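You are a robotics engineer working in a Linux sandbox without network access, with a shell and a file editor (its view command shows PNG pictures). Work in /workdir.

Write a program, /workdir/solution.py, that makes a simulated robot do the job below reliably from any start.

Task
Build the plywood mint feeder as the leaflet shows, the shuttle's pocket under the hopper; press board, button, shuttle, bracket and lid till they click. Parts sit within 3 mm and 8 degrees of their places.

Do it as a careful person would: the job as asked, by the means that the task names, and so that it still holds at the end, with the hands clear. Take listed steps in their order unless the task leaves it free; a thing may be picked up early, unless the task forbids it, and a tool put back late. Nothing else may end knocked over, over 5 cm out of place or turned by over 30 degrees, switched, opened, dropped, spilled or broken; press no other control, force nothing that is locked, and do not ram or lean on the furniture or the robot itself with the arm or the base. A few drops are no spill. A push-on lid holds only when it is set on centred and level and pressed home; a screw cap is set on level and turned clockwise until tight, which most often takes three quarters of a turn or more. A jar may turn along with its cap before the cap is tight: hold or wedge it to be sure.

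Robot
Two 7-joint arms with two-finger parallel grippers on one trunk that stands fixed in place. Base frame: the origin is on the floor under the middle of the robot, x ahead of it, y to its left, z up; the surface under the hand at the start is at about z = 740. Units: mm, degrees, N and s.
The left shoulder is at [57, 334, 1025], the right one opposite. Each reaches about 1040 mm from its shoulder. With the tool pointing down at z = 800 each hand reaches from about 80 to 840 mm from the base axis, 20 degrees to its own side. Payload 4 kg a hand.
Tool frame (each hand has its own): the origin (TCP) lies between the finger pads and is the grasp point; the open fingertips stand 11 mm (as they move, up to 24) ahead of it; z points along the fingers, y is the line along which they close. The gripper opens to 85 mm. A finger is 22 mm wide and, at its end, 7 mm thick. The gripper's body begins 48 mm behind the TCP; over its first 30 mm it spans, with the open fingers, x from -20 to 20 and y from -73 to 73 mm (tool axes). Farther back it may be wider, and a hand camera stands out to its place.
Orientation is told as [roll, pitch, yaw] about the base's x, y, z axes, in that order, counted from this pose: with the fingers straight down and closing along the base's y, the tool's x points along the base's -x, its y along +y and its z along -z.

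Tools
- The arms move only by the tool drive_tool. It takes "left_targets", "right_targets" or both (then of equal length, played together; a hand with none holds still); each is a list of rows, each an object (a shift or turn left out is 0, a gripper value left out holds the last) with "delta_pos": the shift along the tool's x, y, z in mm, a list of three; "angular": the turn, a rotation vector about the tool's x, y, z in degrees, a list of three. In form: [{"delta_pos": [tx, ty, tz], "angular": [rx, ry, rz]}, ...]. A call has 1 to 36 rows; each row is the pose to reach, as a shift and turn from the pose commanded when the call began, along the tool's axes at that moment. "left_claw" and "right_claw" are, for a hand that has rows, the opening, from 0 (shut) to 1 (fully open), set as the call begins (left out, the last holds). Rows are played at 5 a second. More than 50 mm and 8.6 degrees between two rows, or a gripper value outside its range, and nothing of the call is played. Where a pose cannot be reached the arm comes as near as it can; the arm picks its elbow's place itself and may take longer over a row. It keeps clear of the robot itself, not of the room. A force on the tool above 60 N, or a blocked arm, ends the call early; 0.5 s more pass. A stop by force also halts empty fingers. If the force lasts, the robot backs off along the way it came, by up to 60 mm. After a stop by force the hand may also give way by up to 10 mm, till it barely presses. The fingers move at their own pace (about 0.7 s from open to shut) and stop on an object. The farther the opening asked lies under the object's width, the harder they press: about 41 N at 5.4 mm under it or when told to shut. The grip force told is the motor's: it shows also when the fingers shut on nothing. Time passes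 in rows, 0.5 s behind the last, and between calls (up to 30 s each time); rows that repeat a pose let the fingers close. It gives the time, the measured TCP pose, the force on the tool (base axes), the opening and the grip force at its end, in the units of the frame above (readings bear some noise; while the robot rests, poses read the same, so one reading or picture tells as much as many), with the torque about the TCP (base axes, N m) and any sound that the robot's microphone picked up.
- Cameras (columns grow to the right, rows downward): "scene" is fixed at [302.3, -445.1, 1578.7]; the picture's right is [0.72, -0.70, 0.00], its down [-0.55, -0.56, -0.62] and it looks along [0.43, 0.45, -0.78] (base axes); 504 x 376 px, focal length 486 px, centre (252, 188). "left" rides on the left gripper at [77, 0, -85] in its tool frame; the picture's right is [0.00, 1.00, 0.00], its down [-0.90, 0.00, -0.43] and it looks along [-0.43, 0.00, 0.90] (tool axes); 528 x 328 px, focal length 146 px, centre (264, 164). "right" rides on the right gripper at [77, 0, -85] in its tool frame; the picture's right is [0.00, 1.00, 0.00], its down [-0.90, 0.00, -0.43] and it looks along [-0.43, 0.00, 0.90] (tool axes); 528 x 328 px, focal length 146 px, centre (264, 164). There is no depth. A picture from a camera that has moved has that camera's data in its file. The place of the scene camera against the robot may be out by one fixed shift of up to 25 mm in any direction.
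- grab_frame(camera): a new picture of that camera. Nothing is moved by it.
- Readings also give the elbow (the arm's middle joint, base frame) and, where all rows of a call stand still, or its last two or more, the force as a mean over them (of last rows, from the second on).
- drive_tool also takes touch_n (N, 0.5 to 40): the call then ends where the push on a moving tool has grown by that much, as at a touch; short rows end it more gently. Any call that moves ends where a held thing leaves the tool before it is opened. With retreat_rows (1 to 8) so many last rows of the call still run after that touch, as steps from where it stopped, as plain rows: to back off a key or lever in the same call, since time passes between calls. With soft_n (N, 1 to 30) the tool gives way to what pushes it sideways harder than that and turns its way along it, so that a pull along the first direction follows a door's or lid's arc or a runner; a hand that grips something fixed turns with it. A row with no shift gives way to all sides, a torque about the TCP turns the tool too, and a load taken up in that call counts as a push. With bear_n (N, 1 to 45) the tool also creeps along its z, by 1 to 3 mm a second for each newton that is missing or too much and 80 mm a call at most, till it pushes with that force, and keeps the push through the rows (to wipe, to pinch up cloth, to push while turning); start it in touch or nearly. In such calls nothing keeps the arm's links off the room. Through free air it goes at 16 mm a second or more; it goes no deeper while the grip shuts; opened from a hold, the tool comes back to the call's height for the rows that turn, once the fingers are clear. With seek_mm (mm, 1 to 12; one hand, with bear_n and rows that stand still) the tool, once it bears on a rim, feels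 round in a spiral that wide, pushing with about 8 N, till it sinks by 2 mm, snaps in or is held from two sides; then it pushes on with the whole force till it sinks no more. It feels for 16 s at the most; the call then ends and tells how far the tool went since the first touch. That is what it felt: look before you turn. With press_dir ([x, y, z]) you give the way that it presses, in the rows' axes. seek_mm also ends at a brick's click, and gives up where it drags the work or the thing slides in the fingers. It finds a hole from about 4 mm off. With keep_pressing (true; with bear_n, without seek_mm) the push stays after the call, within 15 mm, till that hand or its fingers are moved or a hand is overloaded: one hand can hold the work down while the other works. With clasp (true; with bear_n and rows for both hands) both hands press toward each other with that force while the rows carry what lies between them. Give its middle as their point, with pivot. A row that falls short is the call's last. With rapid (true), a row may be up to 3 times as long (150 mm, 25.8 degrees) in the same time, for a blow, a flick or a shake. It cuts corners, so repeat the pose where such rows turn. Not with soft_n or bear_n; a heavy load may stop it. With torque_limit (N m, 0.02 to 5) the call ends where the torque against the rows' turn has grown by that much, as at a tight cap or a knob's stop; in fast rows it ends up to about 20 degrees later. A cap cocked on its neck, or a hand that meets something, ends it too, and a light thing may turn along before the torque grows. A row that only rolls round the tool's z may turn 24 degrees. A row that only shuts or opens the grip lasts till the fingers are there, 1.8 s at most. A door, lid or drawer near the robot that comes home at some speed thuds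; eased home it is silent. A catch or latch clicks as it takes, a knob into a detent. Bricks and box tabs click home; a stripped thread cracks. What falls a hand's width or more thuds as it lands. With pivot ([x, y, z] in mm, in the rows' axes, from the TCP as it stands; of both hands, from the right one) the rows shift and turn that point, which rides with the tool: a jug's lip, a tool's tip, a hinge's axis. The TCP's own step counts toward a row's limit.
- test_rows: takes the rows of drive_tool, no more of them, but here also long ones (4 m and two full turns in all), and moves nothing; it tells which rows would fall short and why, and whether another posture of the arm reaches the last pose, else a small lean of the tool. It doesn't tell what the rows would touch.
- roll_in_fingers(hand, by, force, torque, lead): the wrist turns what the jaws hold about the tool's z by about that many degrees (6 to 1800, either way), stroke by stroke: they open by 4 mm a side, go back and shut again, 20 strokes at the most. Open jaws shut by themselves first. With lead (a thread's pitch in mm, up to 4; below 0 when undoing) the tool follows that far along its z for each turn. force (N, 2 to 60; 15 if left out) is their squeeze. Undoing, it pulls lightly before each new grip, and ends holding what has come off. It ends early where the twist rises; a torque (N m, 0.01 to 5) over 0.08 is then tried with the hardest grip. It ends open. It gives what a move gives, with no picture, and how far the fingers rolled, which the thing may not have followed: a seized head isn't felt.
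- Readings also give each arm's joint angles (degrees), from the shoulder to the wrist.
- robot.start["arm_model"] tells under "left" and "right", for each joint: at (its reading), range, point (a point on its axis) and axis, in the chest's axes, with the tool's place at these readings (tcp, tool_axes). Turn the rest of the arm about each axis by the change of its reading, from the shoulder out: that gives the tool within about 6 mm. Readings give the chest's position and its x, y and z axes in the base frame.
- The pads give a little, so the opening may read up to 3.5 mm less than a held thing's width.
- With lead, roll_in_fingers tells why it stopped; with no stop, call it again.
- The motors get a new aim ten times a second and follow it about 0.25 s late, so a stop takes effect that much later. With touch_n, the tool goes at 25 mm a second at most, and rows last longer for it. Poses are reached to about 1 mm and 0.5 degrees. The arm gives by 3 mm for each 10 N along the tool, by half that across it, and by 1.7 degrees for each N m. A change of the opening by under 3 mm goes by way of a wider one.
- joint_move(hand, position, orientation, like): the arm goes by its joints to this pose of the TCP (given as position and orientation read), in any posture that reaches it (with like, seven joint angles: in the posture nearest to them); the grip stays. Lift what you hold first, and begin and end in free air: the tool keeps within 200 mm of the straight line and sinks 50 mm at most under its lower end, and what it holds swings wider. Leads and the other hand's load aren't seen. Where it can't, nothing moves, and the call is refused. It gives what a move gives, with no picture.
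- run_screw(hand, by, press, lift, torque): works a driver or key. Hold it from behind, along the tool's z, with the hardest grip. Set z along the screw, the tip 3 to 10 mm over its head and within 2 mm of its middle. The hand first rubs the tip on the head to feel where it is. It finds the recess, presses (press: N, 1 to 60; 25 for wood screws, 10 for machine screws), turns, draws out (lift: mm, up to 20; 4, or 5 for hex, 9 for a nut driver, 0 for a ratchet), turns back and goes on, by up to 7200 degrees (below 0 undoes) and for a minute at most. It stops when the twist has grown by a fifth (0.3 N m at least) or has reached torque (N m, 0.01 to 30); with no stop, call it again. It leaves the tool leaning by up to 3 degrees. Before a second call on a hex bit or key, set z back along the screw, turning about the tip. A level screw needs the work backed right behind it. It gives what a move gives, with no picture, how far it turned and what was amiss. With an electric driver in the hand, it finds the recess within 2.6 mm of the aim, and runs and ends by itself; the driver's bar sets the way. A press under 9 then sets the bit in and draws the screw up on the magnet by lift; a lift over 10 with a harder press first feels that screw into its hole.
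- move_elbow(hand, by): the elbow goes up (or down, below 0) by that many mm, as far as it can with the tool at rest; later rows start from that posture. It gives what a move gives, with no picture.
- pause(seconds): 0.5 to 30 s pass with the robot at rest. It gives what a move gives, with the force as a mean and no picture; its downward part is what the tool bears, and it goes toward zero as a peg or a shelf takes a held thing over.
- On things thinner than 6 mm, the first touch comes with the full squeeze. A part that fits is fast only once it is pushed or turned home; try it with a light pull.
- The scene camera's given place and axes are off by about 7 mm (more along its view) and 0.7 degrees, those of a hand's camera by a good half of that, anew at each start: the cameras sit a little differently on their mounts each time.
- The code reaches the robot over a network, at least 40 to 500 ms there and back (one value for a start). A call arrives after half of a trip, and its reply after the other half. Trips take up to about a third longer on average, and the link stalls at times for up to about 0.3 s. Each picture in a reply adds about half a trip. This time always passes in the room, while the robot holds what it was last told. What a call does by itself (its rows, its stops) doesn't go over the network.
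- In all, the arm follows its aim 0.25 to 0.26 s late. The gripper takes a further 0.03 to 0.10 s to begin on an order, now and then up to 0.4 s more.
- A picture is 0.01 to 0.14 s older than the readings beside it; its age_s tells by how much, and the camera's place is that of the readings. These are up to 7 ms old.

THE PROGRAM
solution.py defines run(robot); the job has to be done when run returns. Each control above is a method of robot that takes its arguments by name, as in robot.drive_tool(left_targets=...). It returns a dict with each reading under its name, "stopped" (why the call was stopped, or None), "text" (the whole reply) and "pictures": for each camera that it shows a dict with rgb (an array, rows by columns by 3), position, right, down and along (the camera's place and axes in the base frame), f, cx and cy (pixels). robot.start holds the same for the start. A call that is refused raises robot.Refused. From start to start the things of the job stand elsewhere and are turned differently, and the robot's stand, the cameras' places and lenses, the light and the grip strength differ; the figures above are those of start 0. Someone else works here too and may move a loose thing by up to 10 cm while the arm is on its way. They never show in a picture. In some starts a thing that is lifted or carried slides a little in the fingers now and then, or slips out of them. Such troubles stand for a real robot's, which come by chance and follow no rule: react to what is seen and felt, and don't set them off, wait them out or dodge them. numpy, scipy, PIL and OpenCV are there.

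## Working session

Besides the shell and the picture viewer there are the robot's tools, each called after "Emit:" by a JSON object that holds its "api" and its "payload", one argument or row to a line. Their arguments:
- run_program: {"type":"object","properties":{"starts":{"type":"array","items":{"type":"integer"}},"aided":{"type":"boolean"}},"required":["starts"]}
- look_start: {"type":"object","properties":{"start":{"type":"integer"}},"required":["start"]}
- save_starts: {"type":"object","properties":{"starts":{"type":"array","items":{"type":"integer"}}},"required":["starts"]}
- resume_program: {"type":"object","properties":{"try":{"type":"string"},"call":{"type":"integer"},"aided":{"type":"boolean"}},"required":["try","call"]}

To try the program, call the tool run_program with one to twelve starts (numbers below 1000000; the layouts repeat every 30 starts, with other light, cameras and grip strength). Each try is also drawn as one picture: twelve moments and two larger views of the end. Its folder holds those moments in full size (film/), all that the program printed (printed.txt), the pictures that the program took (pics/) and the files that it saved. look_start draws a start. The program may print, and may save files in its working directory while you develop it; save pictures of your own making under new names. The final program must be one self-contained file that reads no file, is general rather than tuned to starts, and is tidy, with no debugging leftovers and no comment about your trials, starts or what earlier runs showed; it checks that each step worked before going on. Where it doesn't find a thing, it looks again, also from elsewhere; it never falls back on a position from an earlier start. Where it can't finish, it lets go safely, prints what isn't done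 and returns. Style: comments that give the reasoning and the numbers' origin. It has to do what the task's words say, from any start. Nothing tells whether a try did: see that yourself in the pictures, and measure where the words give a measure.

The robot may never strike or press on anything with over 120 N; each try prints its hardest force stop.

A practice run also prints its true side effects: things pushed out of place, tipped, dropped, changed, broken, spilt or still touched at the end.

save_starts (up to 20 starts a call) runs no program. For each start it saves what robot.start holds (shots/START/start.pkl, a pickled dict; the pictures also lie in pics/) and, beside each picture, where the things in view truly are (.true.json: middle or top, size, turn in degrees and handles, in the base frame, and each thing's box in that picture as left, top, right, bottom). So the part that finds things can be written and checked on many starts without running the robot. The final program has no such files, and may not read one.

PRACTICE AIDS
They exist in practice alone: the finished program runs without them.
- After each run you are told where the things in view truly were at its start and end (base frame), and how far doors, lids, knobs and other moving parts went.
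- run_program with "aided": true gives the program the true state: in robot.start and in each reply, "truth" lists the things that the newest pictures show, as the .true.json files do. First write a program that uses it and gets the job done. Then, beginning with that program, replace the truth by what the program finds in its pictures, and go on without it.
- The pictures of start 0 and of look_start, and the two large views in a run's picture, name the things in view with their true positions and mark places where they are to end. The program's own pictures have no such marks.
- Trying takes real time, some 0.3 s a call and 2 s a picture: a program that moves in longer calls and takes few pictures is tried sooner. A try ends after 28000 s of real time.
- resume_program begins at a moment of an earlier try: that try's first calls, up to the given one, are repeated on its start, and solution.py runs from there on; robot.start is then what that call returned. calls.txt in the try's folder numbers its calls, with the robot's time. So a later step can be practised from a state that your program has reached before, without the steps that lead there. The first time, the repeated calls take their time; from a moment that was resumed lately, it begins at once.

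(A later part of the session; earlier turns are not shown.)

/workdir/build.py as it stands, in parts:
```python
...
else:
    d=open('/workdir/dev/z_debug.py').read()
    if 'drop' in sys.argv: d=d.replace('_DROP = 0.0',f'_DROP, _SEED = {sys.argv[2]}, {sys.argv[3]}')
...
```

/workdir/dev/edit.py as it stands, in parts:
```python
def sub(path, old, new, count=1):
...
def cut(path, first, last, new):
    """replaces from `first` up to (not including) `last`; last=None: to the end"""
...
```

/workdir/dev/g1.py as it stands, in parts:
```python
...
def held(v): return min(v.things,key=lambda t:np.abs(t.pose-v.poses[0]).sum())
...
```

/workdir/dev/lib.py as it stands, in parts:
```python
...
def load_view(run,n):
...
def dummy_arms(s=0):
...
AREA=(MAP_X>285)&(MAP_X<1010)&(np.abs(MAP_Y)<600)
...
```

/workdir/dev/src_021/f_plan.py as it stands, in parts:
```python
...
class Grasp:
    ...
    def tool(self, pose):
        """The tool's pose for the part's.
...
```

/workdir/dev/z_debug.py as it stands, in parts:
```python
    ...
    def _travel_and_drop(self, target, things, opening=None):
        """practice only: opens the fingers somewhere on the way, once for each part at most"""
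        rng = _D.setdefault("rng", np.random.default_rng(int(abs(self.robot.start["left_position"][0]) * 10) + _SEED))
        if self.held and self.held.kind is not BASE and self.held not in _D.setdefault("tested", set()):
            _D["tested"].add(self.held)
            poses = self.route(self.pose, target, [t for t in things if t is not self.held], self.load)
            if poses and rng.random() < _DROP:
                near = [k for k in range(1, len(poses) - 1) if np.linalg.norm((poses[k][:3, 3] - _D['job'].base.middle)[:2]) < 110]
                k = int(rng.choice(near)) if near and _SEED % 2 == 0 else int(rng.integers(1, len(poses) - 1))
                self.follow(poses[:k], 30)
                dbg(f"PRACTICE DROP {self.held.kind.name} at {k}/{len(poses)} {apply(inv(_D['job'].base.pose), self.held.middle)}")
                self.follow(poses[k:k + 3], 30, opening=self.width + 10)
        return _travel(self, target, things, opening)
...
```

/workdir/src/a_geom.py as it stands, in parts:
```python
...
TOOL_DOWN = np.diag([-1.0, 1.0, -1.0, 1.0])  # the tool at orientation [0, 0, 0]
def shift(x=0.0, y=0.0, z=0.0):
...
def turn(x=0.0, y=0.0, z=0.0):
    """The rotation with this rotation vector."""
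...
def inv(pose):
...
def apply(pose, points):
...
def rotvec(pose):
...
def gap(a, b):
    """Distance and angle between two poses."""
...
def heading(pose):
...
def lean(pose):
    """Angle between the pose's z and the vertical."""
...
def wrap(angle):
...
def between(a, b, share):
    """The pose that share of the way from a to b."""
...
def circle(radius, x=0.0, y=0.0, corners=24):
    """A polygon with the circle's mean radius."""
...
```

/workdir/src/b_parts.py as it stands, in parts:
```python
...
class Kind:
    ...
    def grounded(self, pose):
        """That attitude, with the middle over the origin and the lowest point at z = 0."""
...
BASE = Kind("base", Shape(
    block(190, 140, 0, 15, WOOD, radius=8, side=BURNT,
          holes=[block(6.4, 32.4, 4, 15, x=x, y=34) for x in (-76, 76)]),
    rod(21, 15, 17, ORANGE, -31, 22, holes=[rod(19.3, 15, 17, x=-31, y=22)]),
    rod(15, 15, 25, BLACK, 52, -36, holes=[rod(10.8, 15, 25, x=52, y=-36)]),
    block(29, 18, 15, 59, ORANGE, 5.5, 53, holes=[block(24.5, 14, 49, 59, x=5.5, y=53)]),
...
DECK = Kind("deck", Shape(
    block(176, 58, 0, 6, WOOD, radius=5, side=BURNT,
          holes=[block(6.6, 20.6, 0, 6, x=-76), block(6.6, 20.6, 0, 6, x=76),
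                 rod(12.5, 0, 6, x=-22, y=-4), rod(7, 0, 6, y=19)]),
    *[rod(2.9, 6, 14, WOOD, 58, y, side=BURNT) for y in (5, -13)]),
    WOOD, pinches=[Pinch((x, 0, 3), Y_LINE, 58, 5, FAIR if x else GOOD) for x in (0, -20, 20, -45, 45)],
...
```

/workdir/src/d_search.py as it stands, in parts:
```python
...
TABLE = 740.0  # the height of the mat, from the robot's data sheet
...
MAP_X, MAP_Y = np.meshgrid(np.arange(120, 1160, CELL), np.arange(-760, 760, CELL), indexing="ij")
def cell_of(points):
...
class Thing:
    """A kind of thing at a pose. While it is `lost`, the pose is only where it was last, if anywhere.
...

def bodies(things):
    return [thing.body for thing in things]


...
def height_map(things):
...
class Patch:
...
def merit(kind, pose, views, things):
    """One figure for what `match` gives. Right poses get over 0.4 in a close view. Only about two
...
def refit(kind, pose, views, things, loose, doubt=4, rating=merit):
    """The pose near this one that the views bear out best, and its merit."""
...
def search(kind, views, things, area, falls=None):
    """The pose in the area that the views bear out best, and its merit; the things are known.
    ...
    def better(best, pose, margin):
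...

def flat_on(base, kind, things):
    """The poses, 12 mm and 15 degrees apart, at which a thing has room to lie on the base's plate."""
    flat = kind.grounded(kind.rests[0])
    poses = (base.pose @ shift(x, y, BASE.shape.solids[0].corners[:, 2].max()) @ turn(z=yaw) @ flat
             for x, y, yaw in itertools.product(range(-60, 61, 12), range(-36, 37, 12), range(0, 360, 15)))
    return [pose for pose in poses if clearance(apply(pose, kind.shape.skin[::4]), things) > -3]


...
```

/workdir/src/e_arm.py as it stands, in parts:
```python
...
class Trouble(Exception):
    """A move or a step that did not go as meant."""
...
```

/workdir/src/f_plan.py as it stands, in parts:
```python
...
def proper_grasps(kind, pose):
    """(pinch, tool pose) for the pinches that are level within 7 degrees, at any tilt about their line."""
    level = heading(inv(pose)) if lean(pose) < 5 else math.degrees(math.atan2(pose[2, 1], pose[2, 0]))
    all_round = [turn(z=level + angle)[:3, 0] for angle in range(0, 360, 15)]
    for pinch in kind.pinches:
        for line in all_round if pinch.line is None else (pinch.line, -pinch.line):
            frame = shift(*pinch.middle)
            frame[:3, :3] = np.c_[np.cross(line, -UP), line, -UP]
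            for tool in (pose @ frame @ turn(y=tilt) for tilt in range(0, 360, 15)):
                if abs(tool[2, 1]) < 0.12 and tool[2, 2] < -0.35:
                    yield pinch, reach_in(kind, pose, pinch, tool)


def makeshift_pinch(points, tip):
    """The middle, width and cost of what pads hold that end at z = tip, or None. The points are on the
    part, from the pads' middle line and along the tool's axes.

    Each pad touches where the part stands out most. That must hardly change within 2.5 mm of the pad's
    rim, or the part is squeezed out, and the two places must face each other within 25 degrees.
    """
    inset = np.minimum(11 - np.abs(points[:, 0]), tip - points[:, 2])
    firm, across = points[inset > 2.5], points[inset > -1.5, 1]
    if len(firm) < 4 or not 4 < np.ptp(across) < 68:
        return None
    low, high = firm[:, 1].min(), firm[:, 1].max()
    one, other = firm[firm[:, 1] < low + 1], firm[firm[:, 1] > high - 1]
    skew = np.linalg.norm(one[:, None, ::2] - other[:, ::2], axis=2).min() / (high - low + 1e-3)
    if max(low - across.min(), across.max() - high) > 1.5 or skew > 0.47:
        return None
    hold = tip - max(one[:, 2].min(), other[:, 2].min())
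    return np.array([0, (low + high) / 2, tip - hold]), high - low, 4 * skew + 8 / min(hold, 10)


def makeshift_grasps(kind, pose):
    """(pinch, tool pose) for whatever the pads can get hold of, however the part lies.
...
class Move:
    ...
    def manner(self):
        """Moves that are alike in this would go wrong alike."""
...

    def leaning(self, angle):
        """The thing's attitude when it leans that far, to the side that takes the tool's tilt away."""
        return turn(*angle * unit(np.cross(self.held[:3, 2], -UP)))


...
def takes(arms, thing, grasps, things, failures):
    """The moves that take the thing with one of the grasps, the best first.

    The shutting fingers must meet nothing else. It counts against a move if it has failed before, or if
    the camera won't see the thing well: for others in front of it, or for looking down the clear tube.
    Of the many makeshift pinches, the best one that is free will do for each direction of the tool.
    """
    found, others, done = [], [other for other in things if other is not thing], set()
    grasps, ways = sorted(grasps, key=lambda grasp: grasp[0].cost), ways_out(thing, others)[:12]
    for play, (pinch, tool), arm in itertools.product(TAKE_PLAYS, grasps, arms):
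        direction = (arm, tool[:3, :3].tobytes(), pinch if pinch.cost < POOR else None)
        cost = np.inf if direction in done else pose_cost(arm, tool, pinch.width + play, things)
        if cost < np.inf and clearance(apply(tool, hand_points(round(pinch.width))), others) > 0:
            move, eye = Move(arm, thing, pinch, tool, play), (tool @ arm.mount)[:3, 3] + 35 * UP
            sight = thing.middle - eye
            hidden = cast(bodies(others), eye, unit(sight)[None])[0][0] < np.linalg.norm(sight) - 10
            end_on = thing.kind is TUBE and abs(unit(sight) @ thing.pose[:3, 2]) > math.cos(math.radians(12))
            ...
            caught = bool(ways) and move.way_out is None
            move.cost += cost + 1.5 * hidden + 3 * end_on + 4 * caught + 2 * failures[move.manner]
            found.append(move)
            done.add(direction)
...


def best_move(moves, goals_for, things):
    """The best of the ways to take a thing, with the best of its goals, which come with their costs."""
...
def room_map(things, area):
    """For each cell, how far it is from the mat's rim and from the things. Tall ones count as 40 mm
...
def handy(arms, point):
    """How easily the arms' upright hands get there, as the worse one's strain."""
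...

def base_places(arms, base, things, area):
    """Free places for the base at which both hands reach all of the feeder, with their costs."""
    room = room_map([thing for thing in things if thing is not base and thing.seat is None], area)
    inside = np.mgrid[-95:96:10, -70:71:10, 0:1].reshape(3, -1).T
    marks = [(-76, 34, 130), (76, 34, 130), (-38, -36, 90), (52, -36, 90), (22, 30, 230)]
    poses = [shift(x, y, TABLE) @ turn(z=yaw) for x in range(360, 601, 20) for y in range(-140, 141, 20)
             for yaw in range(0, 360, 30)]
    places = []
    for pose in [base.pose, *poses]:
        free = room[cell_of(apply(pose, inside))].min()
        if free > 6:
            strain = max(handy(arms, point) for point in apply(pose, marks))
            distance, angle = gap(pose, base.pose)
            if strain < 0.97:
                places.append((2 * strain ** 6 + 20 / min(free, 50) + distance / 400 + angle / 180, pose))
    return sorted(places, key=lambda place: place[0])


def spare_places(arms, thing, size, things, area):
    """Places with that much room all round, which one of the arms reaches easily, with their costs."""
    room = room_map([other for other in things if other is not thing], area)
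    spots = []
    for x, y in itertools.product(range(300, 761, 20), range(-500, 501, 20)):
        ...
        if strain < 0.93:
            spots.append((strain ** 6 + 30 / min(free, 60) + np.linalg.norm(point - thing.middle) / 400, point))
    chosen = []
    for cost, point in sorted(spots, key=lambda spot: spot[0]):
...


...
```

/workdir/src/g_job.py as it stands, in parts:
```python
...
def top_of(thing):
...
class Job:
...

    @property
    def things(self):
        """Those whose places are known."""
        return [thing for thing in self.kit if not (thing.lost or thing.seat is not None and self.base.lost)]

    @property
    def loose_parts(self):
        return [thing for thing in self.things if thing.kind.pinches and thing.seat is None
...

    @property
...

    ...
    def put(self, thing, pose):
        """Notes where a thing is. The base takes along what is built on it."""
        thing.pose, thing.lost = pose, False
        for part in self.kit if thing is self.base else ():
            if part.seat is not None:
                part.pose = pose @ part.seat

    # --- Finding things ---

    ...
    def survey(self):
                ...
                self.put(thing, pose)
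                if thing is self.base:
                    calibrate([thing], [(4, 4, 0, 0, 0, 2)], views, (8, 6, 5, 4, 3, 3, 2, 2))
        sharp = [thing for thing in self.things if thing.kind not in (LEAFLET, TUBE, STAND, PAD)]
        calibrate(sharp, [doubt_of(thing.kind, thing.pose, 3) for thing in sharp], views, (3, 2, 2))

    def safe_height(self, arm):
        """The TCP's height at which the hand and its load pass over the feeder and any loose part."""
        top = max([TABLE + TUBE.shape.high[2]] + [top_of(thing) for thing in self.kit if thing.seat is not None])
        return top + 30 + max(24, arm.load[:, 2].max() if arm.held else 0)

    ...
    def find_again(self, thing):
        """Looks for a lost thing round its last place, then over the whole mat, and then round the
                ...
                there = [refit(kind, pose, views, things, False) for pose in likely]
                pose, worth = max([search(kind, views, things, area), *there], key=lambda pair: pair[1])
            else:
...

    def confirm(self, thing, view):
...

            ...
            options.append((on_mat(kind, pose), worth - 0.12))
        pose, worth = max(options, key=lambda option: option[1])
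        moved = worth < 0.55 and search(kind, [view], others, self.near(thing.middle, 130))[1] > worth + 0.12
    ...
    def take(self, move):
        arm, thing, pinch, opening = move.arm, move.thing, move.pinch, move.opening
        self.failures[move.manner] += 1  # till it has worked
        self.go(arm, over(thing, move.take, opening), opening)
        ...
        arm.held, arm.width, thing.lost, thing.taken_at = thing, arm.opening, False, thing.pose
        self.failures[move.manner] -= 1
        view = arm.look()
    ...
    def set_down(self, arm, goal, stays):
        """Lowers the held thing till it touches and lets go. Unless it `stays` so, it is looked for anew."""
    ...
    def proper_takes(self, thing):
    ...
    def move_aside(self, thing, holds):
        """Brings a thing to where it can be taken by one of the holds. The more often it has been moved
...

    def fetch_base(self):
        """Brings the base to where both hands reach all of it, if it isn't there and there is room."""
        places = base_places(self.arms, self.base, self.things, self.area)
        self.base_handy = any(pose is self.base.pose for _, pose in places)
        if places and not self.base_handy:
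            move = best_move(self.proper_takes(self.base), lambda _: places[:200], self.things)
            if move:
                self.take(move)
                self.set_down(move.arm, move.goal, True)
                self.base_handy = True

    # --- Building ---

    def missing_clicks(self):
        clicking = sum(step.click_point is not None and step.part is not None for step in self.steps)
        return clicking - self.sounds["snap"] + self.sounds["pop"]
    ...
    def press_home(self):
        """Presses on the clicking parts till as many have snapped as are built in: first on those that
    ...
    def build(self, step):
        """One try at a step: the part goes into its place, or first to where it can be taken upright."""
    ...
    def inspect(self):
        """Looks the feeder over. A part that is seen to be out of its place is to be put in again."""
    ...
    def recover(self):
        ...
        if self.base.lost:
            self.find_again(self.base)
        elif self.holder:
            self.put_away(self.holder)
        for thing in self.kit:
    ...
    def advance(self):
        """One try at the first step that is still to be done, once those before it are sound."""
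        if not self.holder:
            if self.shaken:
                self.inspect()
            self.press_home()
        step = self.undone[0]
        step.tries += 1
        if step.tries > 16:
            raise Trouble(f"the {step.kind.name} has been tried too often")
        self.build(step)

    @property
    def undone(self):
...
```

View /tmp/a.png

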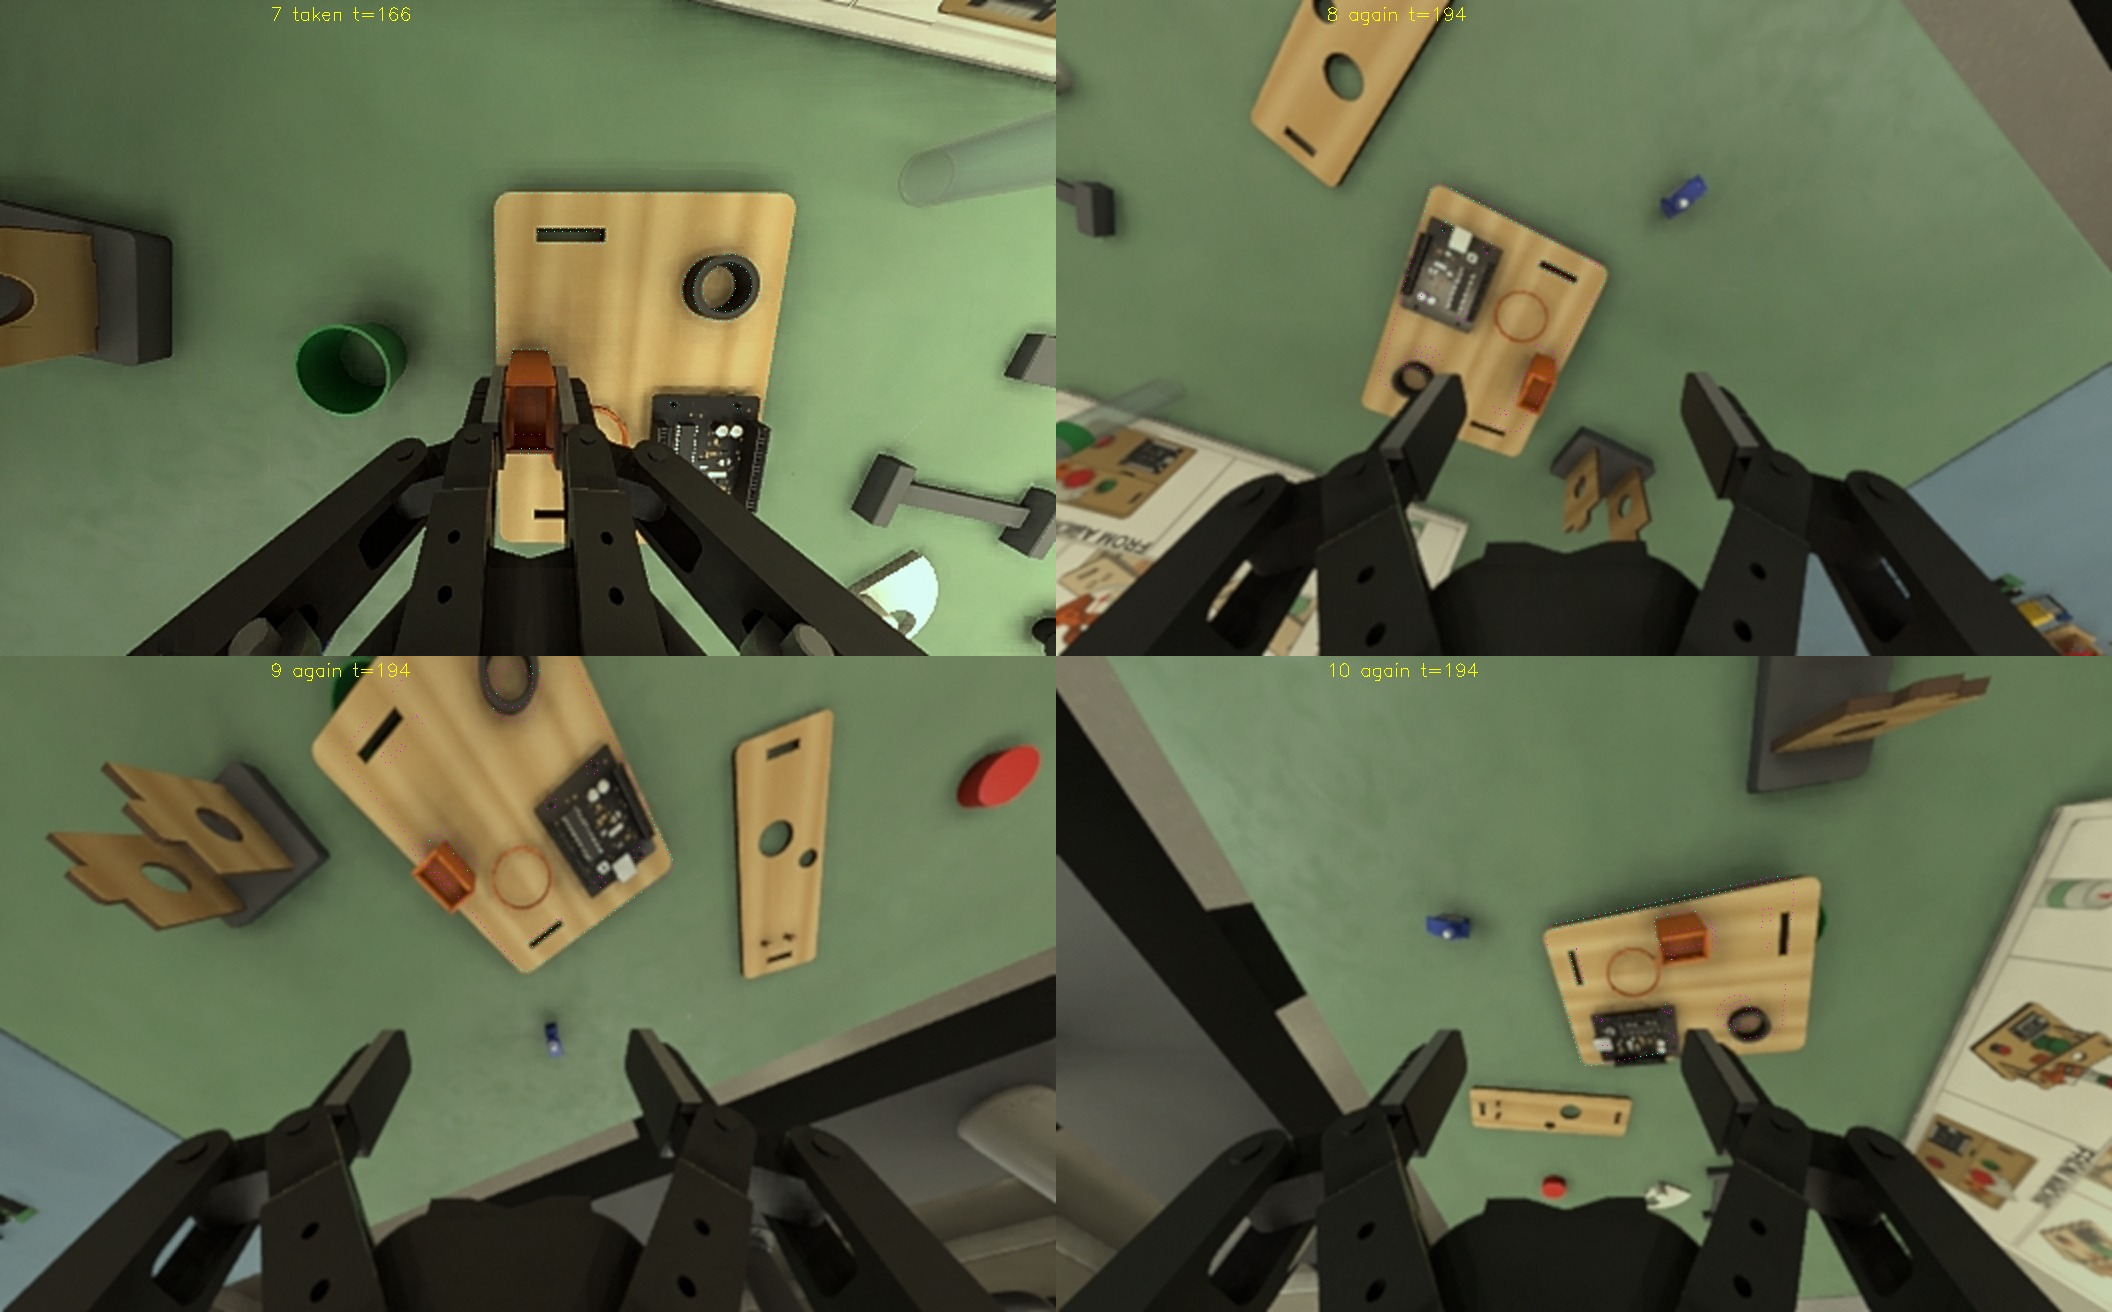

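```bash
cd /workdir; for r in 026_start61 026_start46 025_start31 022_start1; do echo $r; grep -n "deck\|TROUBLE\|opening " runs/$r/log.txt | grep -v "FINAL\|inspect" | cut -c1-190 | head -42; done
```

```text
026_start61
2:[75/39] found deck 0.82
7:[75/39] found deck stand 0.00
76:(v33)(v34)[382/187] confirm deck [0.84, 0.75] moved [0.4 0.3] False <T [0.  0.1 0.4] y-0 t23/23>
77:(v35)[385/189] take deck right tilt 23/0 pinch 6.7 w 40 cost 7.5 off [-0.2 -0.2  0. ]
78:[386/190]   opening 0.1 for 39.93112557781754
79:[388/191] TROUBLE the fingers did not close on the deck
80:[408/200] find again deck 0.87 (array([ 614.9, -394.8,  746.3]), 102, 12) <T [ 0.7 -0.5 -0.1] y0 t13/12>
81:(v36)(v37)(v38)[443/202] confirm deck [0.86, 0.7, 0.74] moved [0.5 1. ] False <T [ 0.1 -0.3 -0.2] y0 t13/13>
82:(v39)[447/204] take deck right tilt 13/26 pinch 5.2 w 6 cost 7.6 off [-0.2 -0.4  0.6]
83:[448/205]   opening 0.1 for 5.922859823079946
84:[449/206] TROUBLE the fingers did not close on the deck
85:[469/215] find again deck 0.89 (array([ 612.3, -394.8,  745.9]), 104, 13) <T [ 0.2 -0.6  0.2] y-0 t13/13>
86:(v40)(v41)(v42)[503/217] confirm deck [0.86, 0.64, 0.73] moved [0.4 0.6] False <T [-0.2 -0.8 -0.2] y-0 t13/13>
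87:(v43)[506/219] take deck right tilt 13/1 pinch 4.8 w 6 cost 7.1 off [-0.7 -0.6 -0.3]
88:[507/220]   opening 0.0 for 5.9319188163044245
89:[508/221] TROUBLE the fingers did not close on the deck
90:[527/230] find again deck 0.88 (array([ 612.3, -394.8,  745.9]), 103, 12) <T [ 0.2 -0.5  0.3] y-0 t13/12>
91:(v44)(v45)(v46)[562/233] confirm deck [0.84, 0.63, 0.72] moved [0.4 0.6] False <T [-0.  -0.3 -0.3] y0 t13/13>
92:(v47)[565/235] take deck right tilt 3/16 pinch 6.4 w 24 cost 7.8 off [-0.2  0.3  0.1]
93:[567/236]   opening 0.0 for 23.894039318684644
94:[568/237] TROUBLE the fingers did not close on the deck
95:[585/245] find again deck 0.90 (array([ 612.4, -393.5,  746.3]), 109, 13) <T [ 0.1 -0.  -0.2] y0 t13/13>
96:(v48)(v49)(v50)[612/247] confirm deck [0.79, 0.62, 0.67] moved [0.2 0.2] False <T [ 0.2 -0.2 -0.6] y0 t13/13>
97:(v51)[616/249] take deck right tilt 27/29 pinch 4.7 w 58 cost 7.1 off [-0.8  0.2 -0.1]
98:[618/251]   grip taken deck o 58.4 f 37.4 0.55 | 0.70 [0.2 0.1 0. ] [-0.1 -0.   0.4] <T [-0.2  0.1  0.8] y0 t13/13>
99:(v52)[622/254]   grip hover deck o 58.4 f 36.6 0.73 | 0.76 [-0.   0.   0.5] [-0. -0.  0.] | 0.76 [-0.   0.   0.5] [-0. -0.  0.] <T [-0.3  0.5  0.3] y-0 t0/0>
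101:[627/256] set down deck lean 0 off [1.1 0.  8.5] force [-1.2 -0.1  4.8]
102:[629/259] confirm deck [0.42, 0.38, 0.68] moved [ 7.  13.6] False <T [-0.1 -0.5  0.2] y-0 t14/14>
103:(v54)[645/262] confirm deck [0.83, 0.66, 0.71] moved [0.4 0. ] False <T [-0.1 -0.1  0.1] y-0 t14/14>
104:(v55)[648/264] take deck right tilt 14/0 pinch 6.4 w 46 cost 7.1 off [-0.2  0.2 -0.1]
106:[650/265]   opening 6.0 for 46.341824516599864
107:[651/266] TROUBLE the fingers did not close on the deck
108:[668/274] find again deck 0.89 (array([ 554.7, -427.3,  749.4]), 76, 6) <T [ 0.5  0.  -0.4] y-0 t6/6>
109:(v56)(v57)(v58)[687/276] confirm deck [0.85, 0.65, 0.74] moved [0.2 0.2] False <T [ 0.4  0.  -0.7] y-0 t6/6>
110:(v59)[691/278] take deck right tilt 15/9 pinch 0.0 w 58 cost 0.8 off [0.6 0.2 0.1]
111:[692/280]   grip taken deck o 57.7 f 37.8 0.72 | 0.78 [-0.   0.3  0. ] [-0.4 -0.2  0.1] <T [-0.8  1.   0.9] y-0 t6/6>
112:(v60)[701/284]   grip hover deck o 57.7 f 38.0 0.85 | 0.88 [ 0.  -0.   0.3] [-0. -0. -0.] | 0.88 [ 0.  -0.   0.3] [-0. -0. -0.] <T [0.2 0.9 0.6] y-0 t0/0>
117:[714/292]   seated deck 0.85 misfit 0.13 [-0.3  0.2  0.1] [ 0.3 -0.   0. ] <T [ 0.4 -0.3 -0.1] y-0 t0/0> <T [ 0.5  0.1 -0. ] y-0 t0/0>
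026_start46
2:[72/39] found deck 0.88
7:[72/39] found deck stand 0.46
76:(v33)(v34)[357/184] confirm deck [0.87, 0.66] moved [0.7 0.3] False <T [ 0.5 -0.3  0.8] y-0 t7/7>
77:(v35)[360/186] take deck right tilt 0/7 pinch 0.0 w 58 cost 0.9 off [ 0.4  0.1 -1.2]
78:[362/187]   opening 0.0 for 58
79:[364/188] TROUBLE the fingers did not close on the deck
80:[384/197] find again deck 0.94 (array([ 694.7, -345.6,  739.9]), -126, 0) <T [ 0.3 -0.4  0.1] y-0 t0/0>
81:(v36)(v37)(v38)[405/199] confirm deck [0.93, 0.71, 0.81] moved [0.2 0. ] False <T [ 0.3 -0.5 -0.1] y-0 t0/0>
82:(v39)[408/201] take deck right tilt 0/0 pinch 0.0 w 58 cost 2.7 off [-0.7 -0.1  1. ]
83:[410/203]   grip taken deck o 58.1 f 35.3 0.48 | 0.90 [ 1.1 -0.2  0. ] [ 0.1 -0.1 -0.1] <T [1.2 0.6 0.6] y-0 t0/1>
84:(v40)[415/206]   grip hover deck o 58.1 f 35.9 0.88 | 0.90 [-0.   0.   0.3] [-0.  0.  0.] | 0.90 [-0.   0.   0.3] [-0.  0.  0.] <T [1.1 0.8 0.4] y-0 t0/0>
89:[426/214]   seated deck 0.89 misfit 0.15 [ 0.  -0.4 -0. ] [ 0.4 -0.3 -0.1] <T [ 0.6 -0.8  0. ] y-0 t0/1> <T [ 0.4 -0.4 -0. ] y-0 t0/0>
025_start31
2:[80/39] found deck 0.75
7:[80/39] found deck stand 0.00
17:(v1)[122/44] TROUBLE the base is not where it was
73:(v33)(v34)[426/196] confirm deck [0.78, 0.72] moved [0.6 0.7] False <T [-0.2  0.5  0. ] y-0 t23/24>
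74:(v35)[430/198] take deck right tilt 23/1 pinch 6.6 w 40 cost 7.5 off [-0.1 -0.1  0.1]
75:[431/199]   opening 0.0 for 40.44975708830752
76:[433/200] TROUBLE the fingers did not close on the deck
77:[454/209] find again deck 0.80 (array([ 614.1, -393.3,  746.6]), 107, 12) <T [ 0.5 -0.1 -0.5] y1 t13/12>
78:(v36)(v37)(v38)[483/211] confirm deck [0.78, 0.63, 0.66] moved [0.3 1.1] False <T [ 0.5 -0.4 -0.2] y0 t13/13>
79:(v39)[487/213] take deck right tilt 12/1 pinch 5.5 w 6 cost 6.9 off [-0.6  0.2  0.2]
80:[489/215]   grip taken deck o 6.0 f 35.9 0.73 | 0.79 [ 0.2 -0.5  0. ] [-0.1  0.3 -0.2] <T [ 0.2 -0.2  0.4] y0 t13/13>
81:(v40)[493/218]   grip hover deck o 6.0 f 36.4 0.69 | 0.71 [-0.   0.   0.2] [ 0.  0. -0.] | 0.71 [-0.   0.   0.3] [ 0.  0. -0.] <T [-0.1  0.2  0.1] y-0 t1/0>
82:(v41)[499/220] set down deck lean 0 off [ 1.3 -0.4 -0.1] force [-1.6  1.   5.8]
83:[502/223] confirm deck [0.72, 0.56, 0.61] moved [0.6 0.7] False <T [ 0.2 -0.  -0.2] y-0 t0/1>
84:(v42)[508/225] confirm deck [0.85, 0.69, 0.73] moved [0.5 0.7] False <T [ 0.4  0.3 -0.4] y-0 t0/0>
85:(v43)[512/227] take deck right tilt 0/0 pinch 0.0 w 58 cost 0.8 off [-0.1  0.2  0.5]
86:[514/229]   grip taken deck o 58.0 f 37.7 0.63 | 0.83 [-0.6  0.1 -0. ] [-0.1  0.1  0.1] <T [-0.5 -0.   0.1] y0 t0/0>
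87:(v44)[523/233]   grip hover deck o 58.0 f 37.2 0.84 | 0.84 [-0.  0.  0.] [ 0. -0. -0.] | 0.84 [0. 0. 0.] [ 0. -0. -0.] <T [-0.1 -0.4  0.4] y0 t0/0>
92:[538/242]   seated deck 0.83 misfit 0.13 [-0.2  0.4  0.1] [ 0.9 -0.1  0.1] <T [ 0.3  0.6 -0.1] y-0 t0/1> <T [ 0.6  0.8 -0. ] y-0 t0/0>
022_start1
2:[69/39] found deck 0.85
7:[69/39] found deck stand 0.50
76:(v33)(v34)[364/199] confirm deck [0.9, 0.66] moved [0.6 1. ] False <T [0.2 0.5 0.3] y-0 t23/22>
77:(v35)[368/202] take deck right tilt 22/29 pinch 6.3 w 47 cost 7.8 off [-0.1  1.1 -0.5]
78:[370/204]   grip taken deck o 47.0 f 21.0 0.27 | 0.76 [-0.1 -1.2 -0. ] [-0.3  0.3 -0.3] <T [-0.5 -2.  -0.3] y1 t23/22>
79:(v36)[376/207]   grip hover deck o 47.0 f 20.6 0.80 | 0.82 [ 0.  -0.  -0.3] [-0. -0. -0.] | 0.87 [ 0.2 -0.  -0.3] [-0.  -0.4 -0. ] <T [ 0.6 -1.2  0.3] y0 t1/0>
80:(v37)[380/209] set down deck lean 0 off [ 0.3 -0.6  0.1] force [0.3 0.2 3. ]
81:[383/212] confirm deck [0.92, 0.66] moved [1.  0.4] False <T [-0.4 -0.4 -0.1] y-0 t0/0>
82:(v38)[386/214] confirm deck [0.93, 0.71] moved [0.4 0.1] False <T [-0.2 -0.1 -0.2] y-0 t0/0>
83:(v39)[390/217] take deck right tilt 0/0 pinch 0.0 w 58 cost 1.1 off [ 0.7 -0.5  0.1]
84:[392/219]   grip taken deck o 58.0 f 21.0 0.66 | 0.90 [ 0.6 -0.2 -0. ] [ 0.3  0.2 -0. ] <T [ 0.8 -0.5  0. ] y-0 t0/0>
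86:[398/223]   grip hover deck o 58.0 f 21.1 0.88 | 0.88 [ 0.  -0.  -0.2] [ 0. -0. -0.] | 0.89 [ 0.1 -0.  -0.4] [ 0.  -0.3 -0. ] <T [ 0.3 -0.5  0.1] y0 t0/0>
90:[410/231]   seated deck 0.89 misfit 0.19 [-0.4  0.4  0.2] [0.6 0.1 0.3] <T [-0.1 -0.2 -0.2] y-0 t0/1> <T [-0.   0.3 -0. ] y0 t0/0>
```

```bash
cd /workdir; cp -r src dev/src_026; cat dev/edit.py; python3 - <<'E'
exec(open('/workdir/dev/edit.py').read())
sub(D,'''def flat_on(base, kind, things):''','''def search_base(views, things, area, likely):
    """The best pose and its merit for the base. It is too flat to tumble, but may have come down with
    one side on something; that has to fit clearly better than lying flat on the mat."""
    flat = [shift(*pose[:2, 3], TABLE) @ turn(z=heading(pose)) for pose in likely]
    best = max([search(BASE, views, things, area), *[refit(BASE, pose, views, things, False) for pose in flat]], key=worth_of)
    if best[0] is None:
        return best
    foot, spin = shift(*best[0][:3, 3]), turn(z=heading(best[0]))
    tilts = [(0, 0), *np.concatenate([circle(angle, corners=8) for angle in (7, 16, 27)])]
    raised = max((refit(BASE, foot @ BASE.grounded(turn(*tilt) @ spin), views, things, True, 6) for tilt in tilts), key=worth_of)
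    raised = refit(BASE, raised[0], views, things, True)
    return raised if raised[1] > best[1] + 0.08 and is_raised(raised[0]) else best


def is_raised(pose):
    """Whether the base at that pose has something under it: the thinnest part tilts it by 1.8 degrees."""
    return lean(pose) > 1.2 or pose[2, 3] > TABLE + 3


def flat_on(base, kind, things):''')
sub(D,'''def bodies(things):''','''def worth_of(option):
    """For a pair of a pose and its merit."""
    return option[1]


def bodies(things):''')
sub(D,'key=lambda pair: pair[1]','key=worth_of',0)
sub(G,'key=lambda option: option[1]','key=worth_of',0)
sub(G,'''            if thing is self.base:
                there = [refit(kind, pose, views, things, False) for pose in likely]
                pose, worth = max([search(kind, views, things, area), *there], key=lambda pair: pair[1])
''','''            if thing is self.base:
                pose, worth = search_base(views, things, area, likely)
''')
E
cat > dev/tb.py <<'E'
exec(open('/workdir/dev/lib.py').read())
import re
for f in sorted(glob.glob('/workdir/runs/0[2-9]*/log.txt')):
    run=f.split('/')[-2]
    if sys.argv[1:] and not re.search(sys.argv[1],run): continue
    for m in list(re.finditer(r'find again base (\S+) .*\n\(v(\d+)\)',open(f).read()))[:4]:
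        n=int(m[2]); vs=[load_view(run,k) for k in (n,n+1,n+2) if glob.glob(f'/workdir/runs/{run}/v{k:03d}_again.pkl')]
        t=[t for t in vs[0].truth if t['name']=='feeder base']
        if not t or not vs[0].poses: continue
        t=t[0]; area=AREA&(np.hypot(MAP_X-t['centre'][0],MAP_Y-t['centre'][1])<230); t0=time.time()
        pose,w=search_base(vs,vs[0].things,area,[])
        print(run,n,m[1],f'-> {w:.2f}',None if pose is None else (t['centre']-apply(pose,BASE.shape.centre),round(wrap(t['yaw']-heading(pose))),t['tilt'],round(lean(pose),1)),f'{time.time()-t0:.0f}s',flush=True)
E
OMP_NUM_THREADS=1 python3 dev/tb.py
```

```text
def sub(path, old, new, count=1):
    s = open(path).read()
    assert s.count(old) >= 1, (path, old)
    assert count != 1 or s.count(old) == 1, (path, old, s.count(old))
    open(path, 'w').write(s.replace(old, new))
def cut(path, first, last, new):
    """replaces from `first` up to (not including) `last`; last=None: to the end"""
    s = open(path).read(); i = s.index(first); j = len(s) if last is None else s.index(last, i + 1)
    open(path, 'w').write(s[:i] + new + s[j:])
A, B, C, D, E, F, G = ['/workdir/src/%s.py' % n for n in ('a_geom', 'b_parts', 'c_vision', 'd_search', 'e_arm', 'f_plan', 'g_job')]
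022_start2 85 0.10 -> 0.06 (array([16.  , -2.94, -0.5 ]), 52, 0, 0.0) 7s
022_start2 88 0.19 -> 0.19 (array([ 0.03, -1.22, -0.5 ]), 0, 0, 0.0) 4s
022_start2 91 0.48 -> 0.48 (array([ 0.41, -0.72, -0.5 ]), 0, 0, 0.0) 5s
024_start4 2 0.78 -> 0.78 (array([ 0.46, -0.45, -0.5 ]), 0, 0, 0.0) 5s
025_start31 2 0.72 -> 0.72 (array([-0.15, -0.25, -0.5 ]), 0, 0, 0.0) 6s
025_start33 2 0.86 -> 0.86 (array([ 0.06, -0.25, -0.5 ]), 0, 0, 0.0) 5s
025_start47 2 0.86 -> 0.86 (array([-0.52, -0.7 , -0.5 ]), 0, 0, 0.0) 5s
026_start32 2 0.75 -> 0.75 (array([ 0.05,  0.29, -0.5 ]), 0, 0, 0.0) 6s
026_start42 2 0.79 -> 0.79 (array([-0.06,  0.51, -0.5 ]), 0, 0, 0.0) 4s
026_start44 8 0.22 -> 0.64 (array([ 0.36, -0.74, -1.03]), 0, 10, 10.0) 6s
026_start44 11 0.19 -> 0.21 (array([-32.11,  -7.62,  14.5 ]), -1, 10, 0.0) 4s
026_start44 14 0.24 -> 0.70 (array([ 0.08, -0.05,  0.1 ]), 0, 10, 9.8) 6s
026_start44 17 0.10 -> 0.63 (array([ 0.22, -0.67, -1.22]), 0, 10, 10.0) 5s
```

```bash
cd /workdir; python3 - <<'E'
exec(open('/workdir/dev/edit.py').read())
cut(D,'def search_base(','def is_raised(','''def search_base(views, things, area, likely, built):
    """The best pose and its merit for the base, with the parts that are built on it. It is too flat to
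    tumble, but may have come down with one side on something; that has to fit clearly better."""
    def fitted(pose, loose, doubt=4):
        return refit(BASE, pose, views, things + [Thing(part.kind, pose @ part.seat) for part in built], loose, doubt)

    poses = [pose for pose in (search(BASE, views, things, area)[0], *likely) if pose is not None]
    if not poses:
        return None, 0.0
    flat = max((fitted(shift(*pose[:2, 3], TABLE) @ turn(z=heading(pose)), False) for pose in poses), key=worth_of)
    foot, spin = shift(*flat[0][:3, 3]), turn(z=heading(flat[0]))
    tilts = [(0, 0), *np.concatenate([circle(angle, corners=8) for angle in (7, 16, 27)])]
    raised = max((fitted(foot @ BASE.grounded(turn(*tilt) @ spin), True, 6) for tilt in tilts), key=worth_of)
    flat, raised = fitted(flat[0], False), fitted(raised[0], True)
    return raised if raised[1] > flat[1] + 0.08 and is_raised(raised[0]) else flat


''')
sub(G,'search_base(views, things, area, likely)','search_base(views, things, area, likely, [step.part for step in self.steps if step.part])')
# tilted base may be pinched askew
sub(F,'''    """(pinch, tool pose) for the pinches that are level within 7 degrees, at any tilt about their line."""
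''','''    """(pinch, tool pose) for the pinches that are level within 7 degrees, at any tilt about their line.
    The base's are high enough over the mat to be taken at up to 30."""
''')
sub(F,'if abs(tool[2, 1]) < 0.12 and','if abs(tool[2, 1]) < (0.5 if kind is BASE else 0.12) and')
cut(F,'def base_places(','def spare_places(','''def base_places(arms, base, things, area):
    """Free places for the base at which both hands reach all of the feeder, with their costs. It is
    better carried low over the bare mat than over other things."""
    others = [thing for thing in things if thing is not base and thing.seat is None]
    room, heights = room_map(others, area), height_map(others) - TABLE
    inside = np.mgrid[-95:96:10, -70:71:10, 0:1].reshape(3, -1).T
    marks = [(-76, 34, 130), (76, 34, 130), (-38, -36, 90), (52, -36, 90), (22, 30, 230)]
    poses = [shift(x, y, TABLE) @ turn(z=yaw) for x in range(360, 601, 20) for y in range(-140, 141, 20)
             for yaw in range(0, 360, 30)]
    places = []
    for pose in poses + [base.pose] * (not is_raised(base.pose)):
        free = room[cell_of(apply(pose, inside))].min()
        strain = max(handy(arms, point) for point in apply(pose, marks)) if free > 6 else np.inf
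        if strain < 0.97:
            distance, angle = gap(pose, base.pose)
            under = max(heights[cell_of(apply(between(base.pose, pose, k / 5), inside))].max() for k in range(1, 5))
            places.append((2 * strain ** 6 + 20 / min(free, 50) + distance / 400 + angle / 180 + under / 30, pose))
    return sorted(places, key=lambda place: place[0])


''')
sub(F,'''    """Places with that much room all round, which one of the arms reaches easily, with their costs."""
''','''    """Places with that much room all round, which one of the arms reaches easily, with their costs.
    Near ones are better, but not the thing's own, where something unseen may be under it."""
''')
sub(F,'''            spots.append((strain ** 6 + 30 / min(free, 60) + np.linalg.norm(point - thing.middle) / 400, point))
''','''            distance = np.linalg.norm((point - thing.middle)[:2])
            spots.append((strain ** 6 + 30 / min(free, 60) + distance / 400 + 1.5 * (distance < 1.6 * size), point))
''')
sub(F,'''    rim, or the part is squeezed out, and the two places must face each other within 25 degrees.
''','''    rim, or the part is squeezed out, and the two places must face each other within 25 degrees. A pad
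    that touches along less than 6 mm, as on a peg, slips off easily.
''')
sub(F,'''    return np.array([0, (low + high) / 2, tip - hold]), high - low, 4 * skew + 8 / min(hold, 10)
''','''    pointed = min(np.ptp(touch[:, ::2], axis=0).max() for touch in (one, other)) < 6
    return np.array([0, (low + high) / 2, tip - hold]), high - low, 4 * skew + 8 / min(hold, 10) + 2 * pointed
''')
cut(F,'    @property\n    def manner(self):','    def leaning(','''    @property
    def manners(self):
        """Moves that are alike in one of these would go wrong alike: the pinch, and the hand's pose on it."""
        pinch = self.thing, round(self.pinch.width / 8)
        return pinch, (*pinch, self.arm, *np.round(1.4 * self.take[:3, :3]).ravel())

''')
sub(F,'2 * failures[move.manner]','sum(failures[each] for each in move.manners)')
sub(G,'self.failures[move.manner] += 1  # till it has worked','self.failures.update(move.manners)  # till it has worked')
sub(G,'self.failures[move.manner] -= 1','self.failures.subtract(move.manners)')
cut(G,'    def fetch_base(self):','    # --- Building ---','''    def fetch_base(self):
        """Brings the base to where both hands reach all of it, if it isn't there and there is room. If it
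        lies on something, any other place is better."""
        places = base_places(self.arms, self.base, self.things, self.area)
        self.base_handy = any(pose is self.base.pose for _, pose in places)
        if not self.base_handy:
            move = best_move(self.proper_takes(self.base), lambda _: places[:200], self.things)
            if move:
                self.take(move)
                self.set_down(move.arm, move.goal, True)
                self.base_handy = True
            elif is_raised(self.base.pose):
                self.move_aside(self.base, [])

''')
E
grep -n "base_handy\|fetch_base" src/g_job.py; sed -i 's/search_base(vs,vs\[0\].things,area,\[\])/search_base(vs,vs[0].things,area,[],[x for x in load_view(run,n-1 if "again" not in glob.glob(f"\/workdir\/runs\/{run}\/v{n-1:03d}*")[0] else 84 if "022" in run else 7).things if x.seat is not None])/' dev/tb.py; OMP_NUM_THREADS=1 python3 dev/tb.py "022|44"
```

```text
55:        self.base_handy = False  # both hands reach all of the base
355:    def fetch_base(self):
359:        self.base_handy = any(pose is self.base.pose for _, pose in places)
360:        if not self.base_handy:
365:                self.base_handy = True
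535:        if not self.base_handy and step.kind in (BOARD, BUTTON, CUP):  # later on it carries loose parts
536:            self.fetch_base()
022_start2 85 0.10 -> 0.09 (array([13.42, -5.33, -0.5 ]), 52, 0, 0.0) 10s
022_start2 88 0.19 -> 0.33 (array([ 0.18, -1.14, -0.5 ]), 0, 0, 0.0) 6s
022_start2 91 0.48 -> 0.83 (array([ 0.41, -0.69, -0.5 ]), 0, 0, 0.0) 9s
026_start44 8 0.22 -> 0.76 (array([ 0.35, -0.73, -1.  ]), 0, 10, 10.0) 10s
026_start44 11 0.19 -> 0.24 (array([-32.55,  -7.76,  14.5 ]), -1, 10, 0.0) 7s
026_start44 14 0.24 -> 0.80 (array([ 0.11, -0.04,  0.06]), 0, 10, 9.8) 9s
026_start44 17 0.10 -> 0.75 (array([ 0.24, -0.67, -1.15]), 0, 10, 10.0) 7s
```

```bash
cd /workdir; python3 - <<'E'
exec(open('/workdir/dev/edit.py').read())
sub(D,'flat = max((fitted(shift(*pose[:2, 3], TABLE) @ turn(z=heading(pose)), False) for pose in poses), key=worth_of)','flat = max((fitted(levelled(pose), False) for pose in poses), key=worth_of)')
sub(D,'def is_raised(pose):','''def levelled(pose):
    return shift(*pose[:2, 3], TABLE) @ turn(z=heading(pose))


def is_raised(pose):''')
sub(G,'''        thing.pose, thing.lost = pose, False
        for part in self.kit if thing is self.base else ():
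            if part.seat is not None:
                part.pose = pose @ part.seat
''','''        thing.pose, thing.lost = pose, False
        if thing is self.base:
            thing.pose = pose if is_raised(pose) else levelled(pose)
            for part in self.built:
                part.pose = thing.pose @ part.seat
''')
sub(G,'search_base(views, things, area, likely, [step.part for step in self.steps if step.part])','search_base(views, things, area, likely, self.built)')
sub(G,'''    @property
    def loose_parts(self):''','''    @property
    def built(self):
        return [thing for thing in self.kit if thing.seat is not None]

    @property
    def loose_parts(self):''')
sub(G,'[top_of(thing) for thing in self.kit if thing.seat is not None]','[top_of(part) for part in self.built]')
sub(G,'''            self.find_again(self.base)
        elif''','''            self.find_again(self.base)
            self.base_handy, self.shaken = False, bool(self.built)
        elif''')
sub(G,'''        if not self.holder:
            if self.shaken:
                self.inspect()
            self.press_home()
        step = self.undone[0]
        step.tries += 1
        if step.tries > 16:
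            raise Trouble(f"the {step.kind.name} has been tried too often")
        self.build(step)
''','''        self.undone[0].tries += 1
        if self.undone[0].tries > 16:
            raise Trouble(f"the {self.undone[0].kind.name} has been tried too often")
        if not self.holder:
            if is_raised(self.base.pose):
                return self.fetch_base()
            if self.shaken:
                self.inspect()
            self.press_home()
        self.build(self.undone[0])
''')
Z='/workdir/dev/z_debug.py'
sub(Z,"if self.held and self.held.kind is not BASE and self.held not in","if self.held and (self.held.kind is BASE) == (_SEED >= 100) and self.held not in")
E
cat > dev/td.py <<'E'
exec(open('/workdir/dev/lib.py').read())
arms=dummy_arms()
for run,n in (('026_start61',35),('026_start61',39),('026_start61',55),('025_start31',35),('022_start1',35),('026_start46',35)):
    v=load_view(run,n); deck=[t for t in v.things if t.kind is DECK][0]; t0=time.time()
    pr=takes(arms,deck,proper_grasps(DECK,deck.pose),v.things,collections.Counter())
    ms=takes(arms,deck,makeshift_grasps(DECK,deck.pose),v.things,collections.Counter())
    print(run,n,rotvec(inv(levelled(deck.pose))@deck.pose),deck.pose[2,3],len(pr),len(ms),f'{time.time()-t0:.0f}s')
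    for m in pr[:2]+ms[:5]: print('   ',m.arm.side,f'cost {m.cost:.1f} pinch {m.pinch.cost:.1f} w {m.pinch.width:.0f} depth {m.pinch.depth:.1f} tool lean {lean(m.take@TOOL_DOWN):.0f} line z {m.take[2,1]:.2f}',m.pinch.middle)
E
OMP_NUM_THREADS=1 python3 dev/td.py
```

```text
026_start61 35 [23.11  0.16 -0.03] 751.042184499462 0 131 14s
    right cost 6.5 pinch 5.2 w 60 depth 3.9 tool lean 15 line z 0.26 [ 0.77 -0.    2.34]
    right cost 6.5 pinch 5.2 w 60 depth 3.9 tool lean 15 line z -0.26 [ 0.77 -0.    2.34]
    right cost 6.7 pinch 5.5 w 60 depth 3.9 tool lean 15 line z 0.26 [10.75 -0.02  2.29]
    right cost 6.8 pinch 5.5 w 60 depth 3.9 tool lean 15 line z -0.26 [10.75 -0.02  2.29]
    right cost 7.0 pinch 5.8 w 57 depth 4.9 tool lean 25 line z 0.00 [-1.64 -0.76 -2.34]
026_start61 39 [12.3  -0.02  0.  ] 746.2141997586549 0 92 14s
    right cost 5.5 pinch 4.6 w 34 depth 6.0 tool lean 15 line z 0.26 [72.45 -4.38 11.13]
    right cost 6.0 pinch 5.1 w 59 depth 4.8 tool lean 0 line z 0.00 [ 0.7  -0.54  0.01]
    right cost 6.2 pinch 5.1 w 59 depth 4.8 tool lean 0 line z 0.00 [ 0.7  -0.54  0.01]
    right cost 6.9 pinch 5.6 w 58 depth 6.7 tool lean 25 line z 0.00 [44.98  0.19  3.37]
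    right cost 7.1 pinch 5.6 w 58 depth 6.7 tool lean 25 line z 0.00 [44.98  0.19  3.37]
026_start61 55 [-13.62  -0.13  -0.02] 747.020341773321 0 105 9s
    right cost 6.2 pinch 4.6 w 58 depth 7.2 tool lean 25 line z 0.00 [0.38 0.15 2.61]
    right cost 6.3 pinch 4.6 w 58 depth 7.2 tool lean 25 line z 0.00 [0.38 0.15 2.61]
    right cost 6.8 pinch 5.9 w 58 depth 3.4 tool lean 0 line z 0.00 [ 0.7   0.99 -0.77]
    right cost 6.8 pinch 5.9 w 58 depth 3.4 tool lean 0 line z 0.00 [ 0.7   0.99 -0.77]
    right cost 7.6 pinch 5.4 w 58 depth 7.3 tool lean 25 line z 0.00 [34.13  0.16  2.55]
025_start31 35 [23.01  0.28 -0.06] 751.3925326346036 0 133 7s
    right cost 6.3 pinch 5.2 w 60 depth 4.0 tool lean 15 line z -0.26 [0.77 0.01 2.42]
    right cost 6.3 pinch 5.2 w 60 depth 4.0 tool lean 15 line z 0.26 [0.77 0.01 2.42]
    right cost 6.6 pinch 5.4 w 60 depth 4.0 tool lean 15 line z 0.26 [10.75 -0.02  2.31]
    right cost 6.7 pinch 5.4 w 60 depth 4.0 tool lean 15 line z -0.26 [10.75 -0.02  2.31]
    right cost 6.9 pinch 5.8 w 57 depth 5.1 tool lean 25 line z 0.00 [-1.61 -0.73 -2.31]
022_start1 35 [23.22  0.19 -0.04] 750.886599317865 0 122 8s
    right cost 7.0 pinch 5.8 w 60 depth 3.8 tool lean 15 line z 0.26 [20.8   0.19  2.2 ]
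    right cost 7.1 pinch 5.8 w 60 depth 3.8 tool lean 15 line z -0.26 [20.8   0.19  2.2 ]
    right cost 7.7 pinch 6.2 w 60 depth 4.6 tool lean 15 line z 0.26 [51.19 -0.05  2.35]
    right cost 7.7 pinch 6.2 w 60 depth 4.6 tool lean 15 line z -0.26 [51.19 -0.05  2.35]
    right cost 7.9 pinch 6.8 w 57 depth 5.1 tool lean 25 line z 0.00 [42.87 -0.7  -2.25]
026_start46 35 [-6.83 -0.06 -0.  ] 742.6080570073884 48 81 10s
    right cost 0.9 pinch 0.0 w 58 depth 5.0 tool lean 7 line z -0.12 [0. 0. 3.]
    right cost 0.9 pinch 0.0 w 58 depth 5.0 tool lean 7 line z 0.12 [0. 0. 3.]
    right cost 5.3 pinch 4.6 w 59 depth 5.1 tool lean 0 line z 0.00 [0.71 0.08 2.55]
    right cost 5.6 pinch 4.6 w 59 depth 5.1 tool lean 0 line z 0.00 [0.71 0.08 2.55]
    right cost 6.2 pinch 4.5 w 35 depth 5.4 tool lean 15 line z -0.26 [71.81 -3.55  9.55]
    right cost 7.6 pinch 5.8 w 59 depth 5.3 tool lean 25 line z 0.00 [56.66 -0.16  4.81]
    right cost 7.6 pinch 5.8 w 59 depth 5.3 tool lean 25 line z 0.00 [56.66 -0.16  4.81]
```

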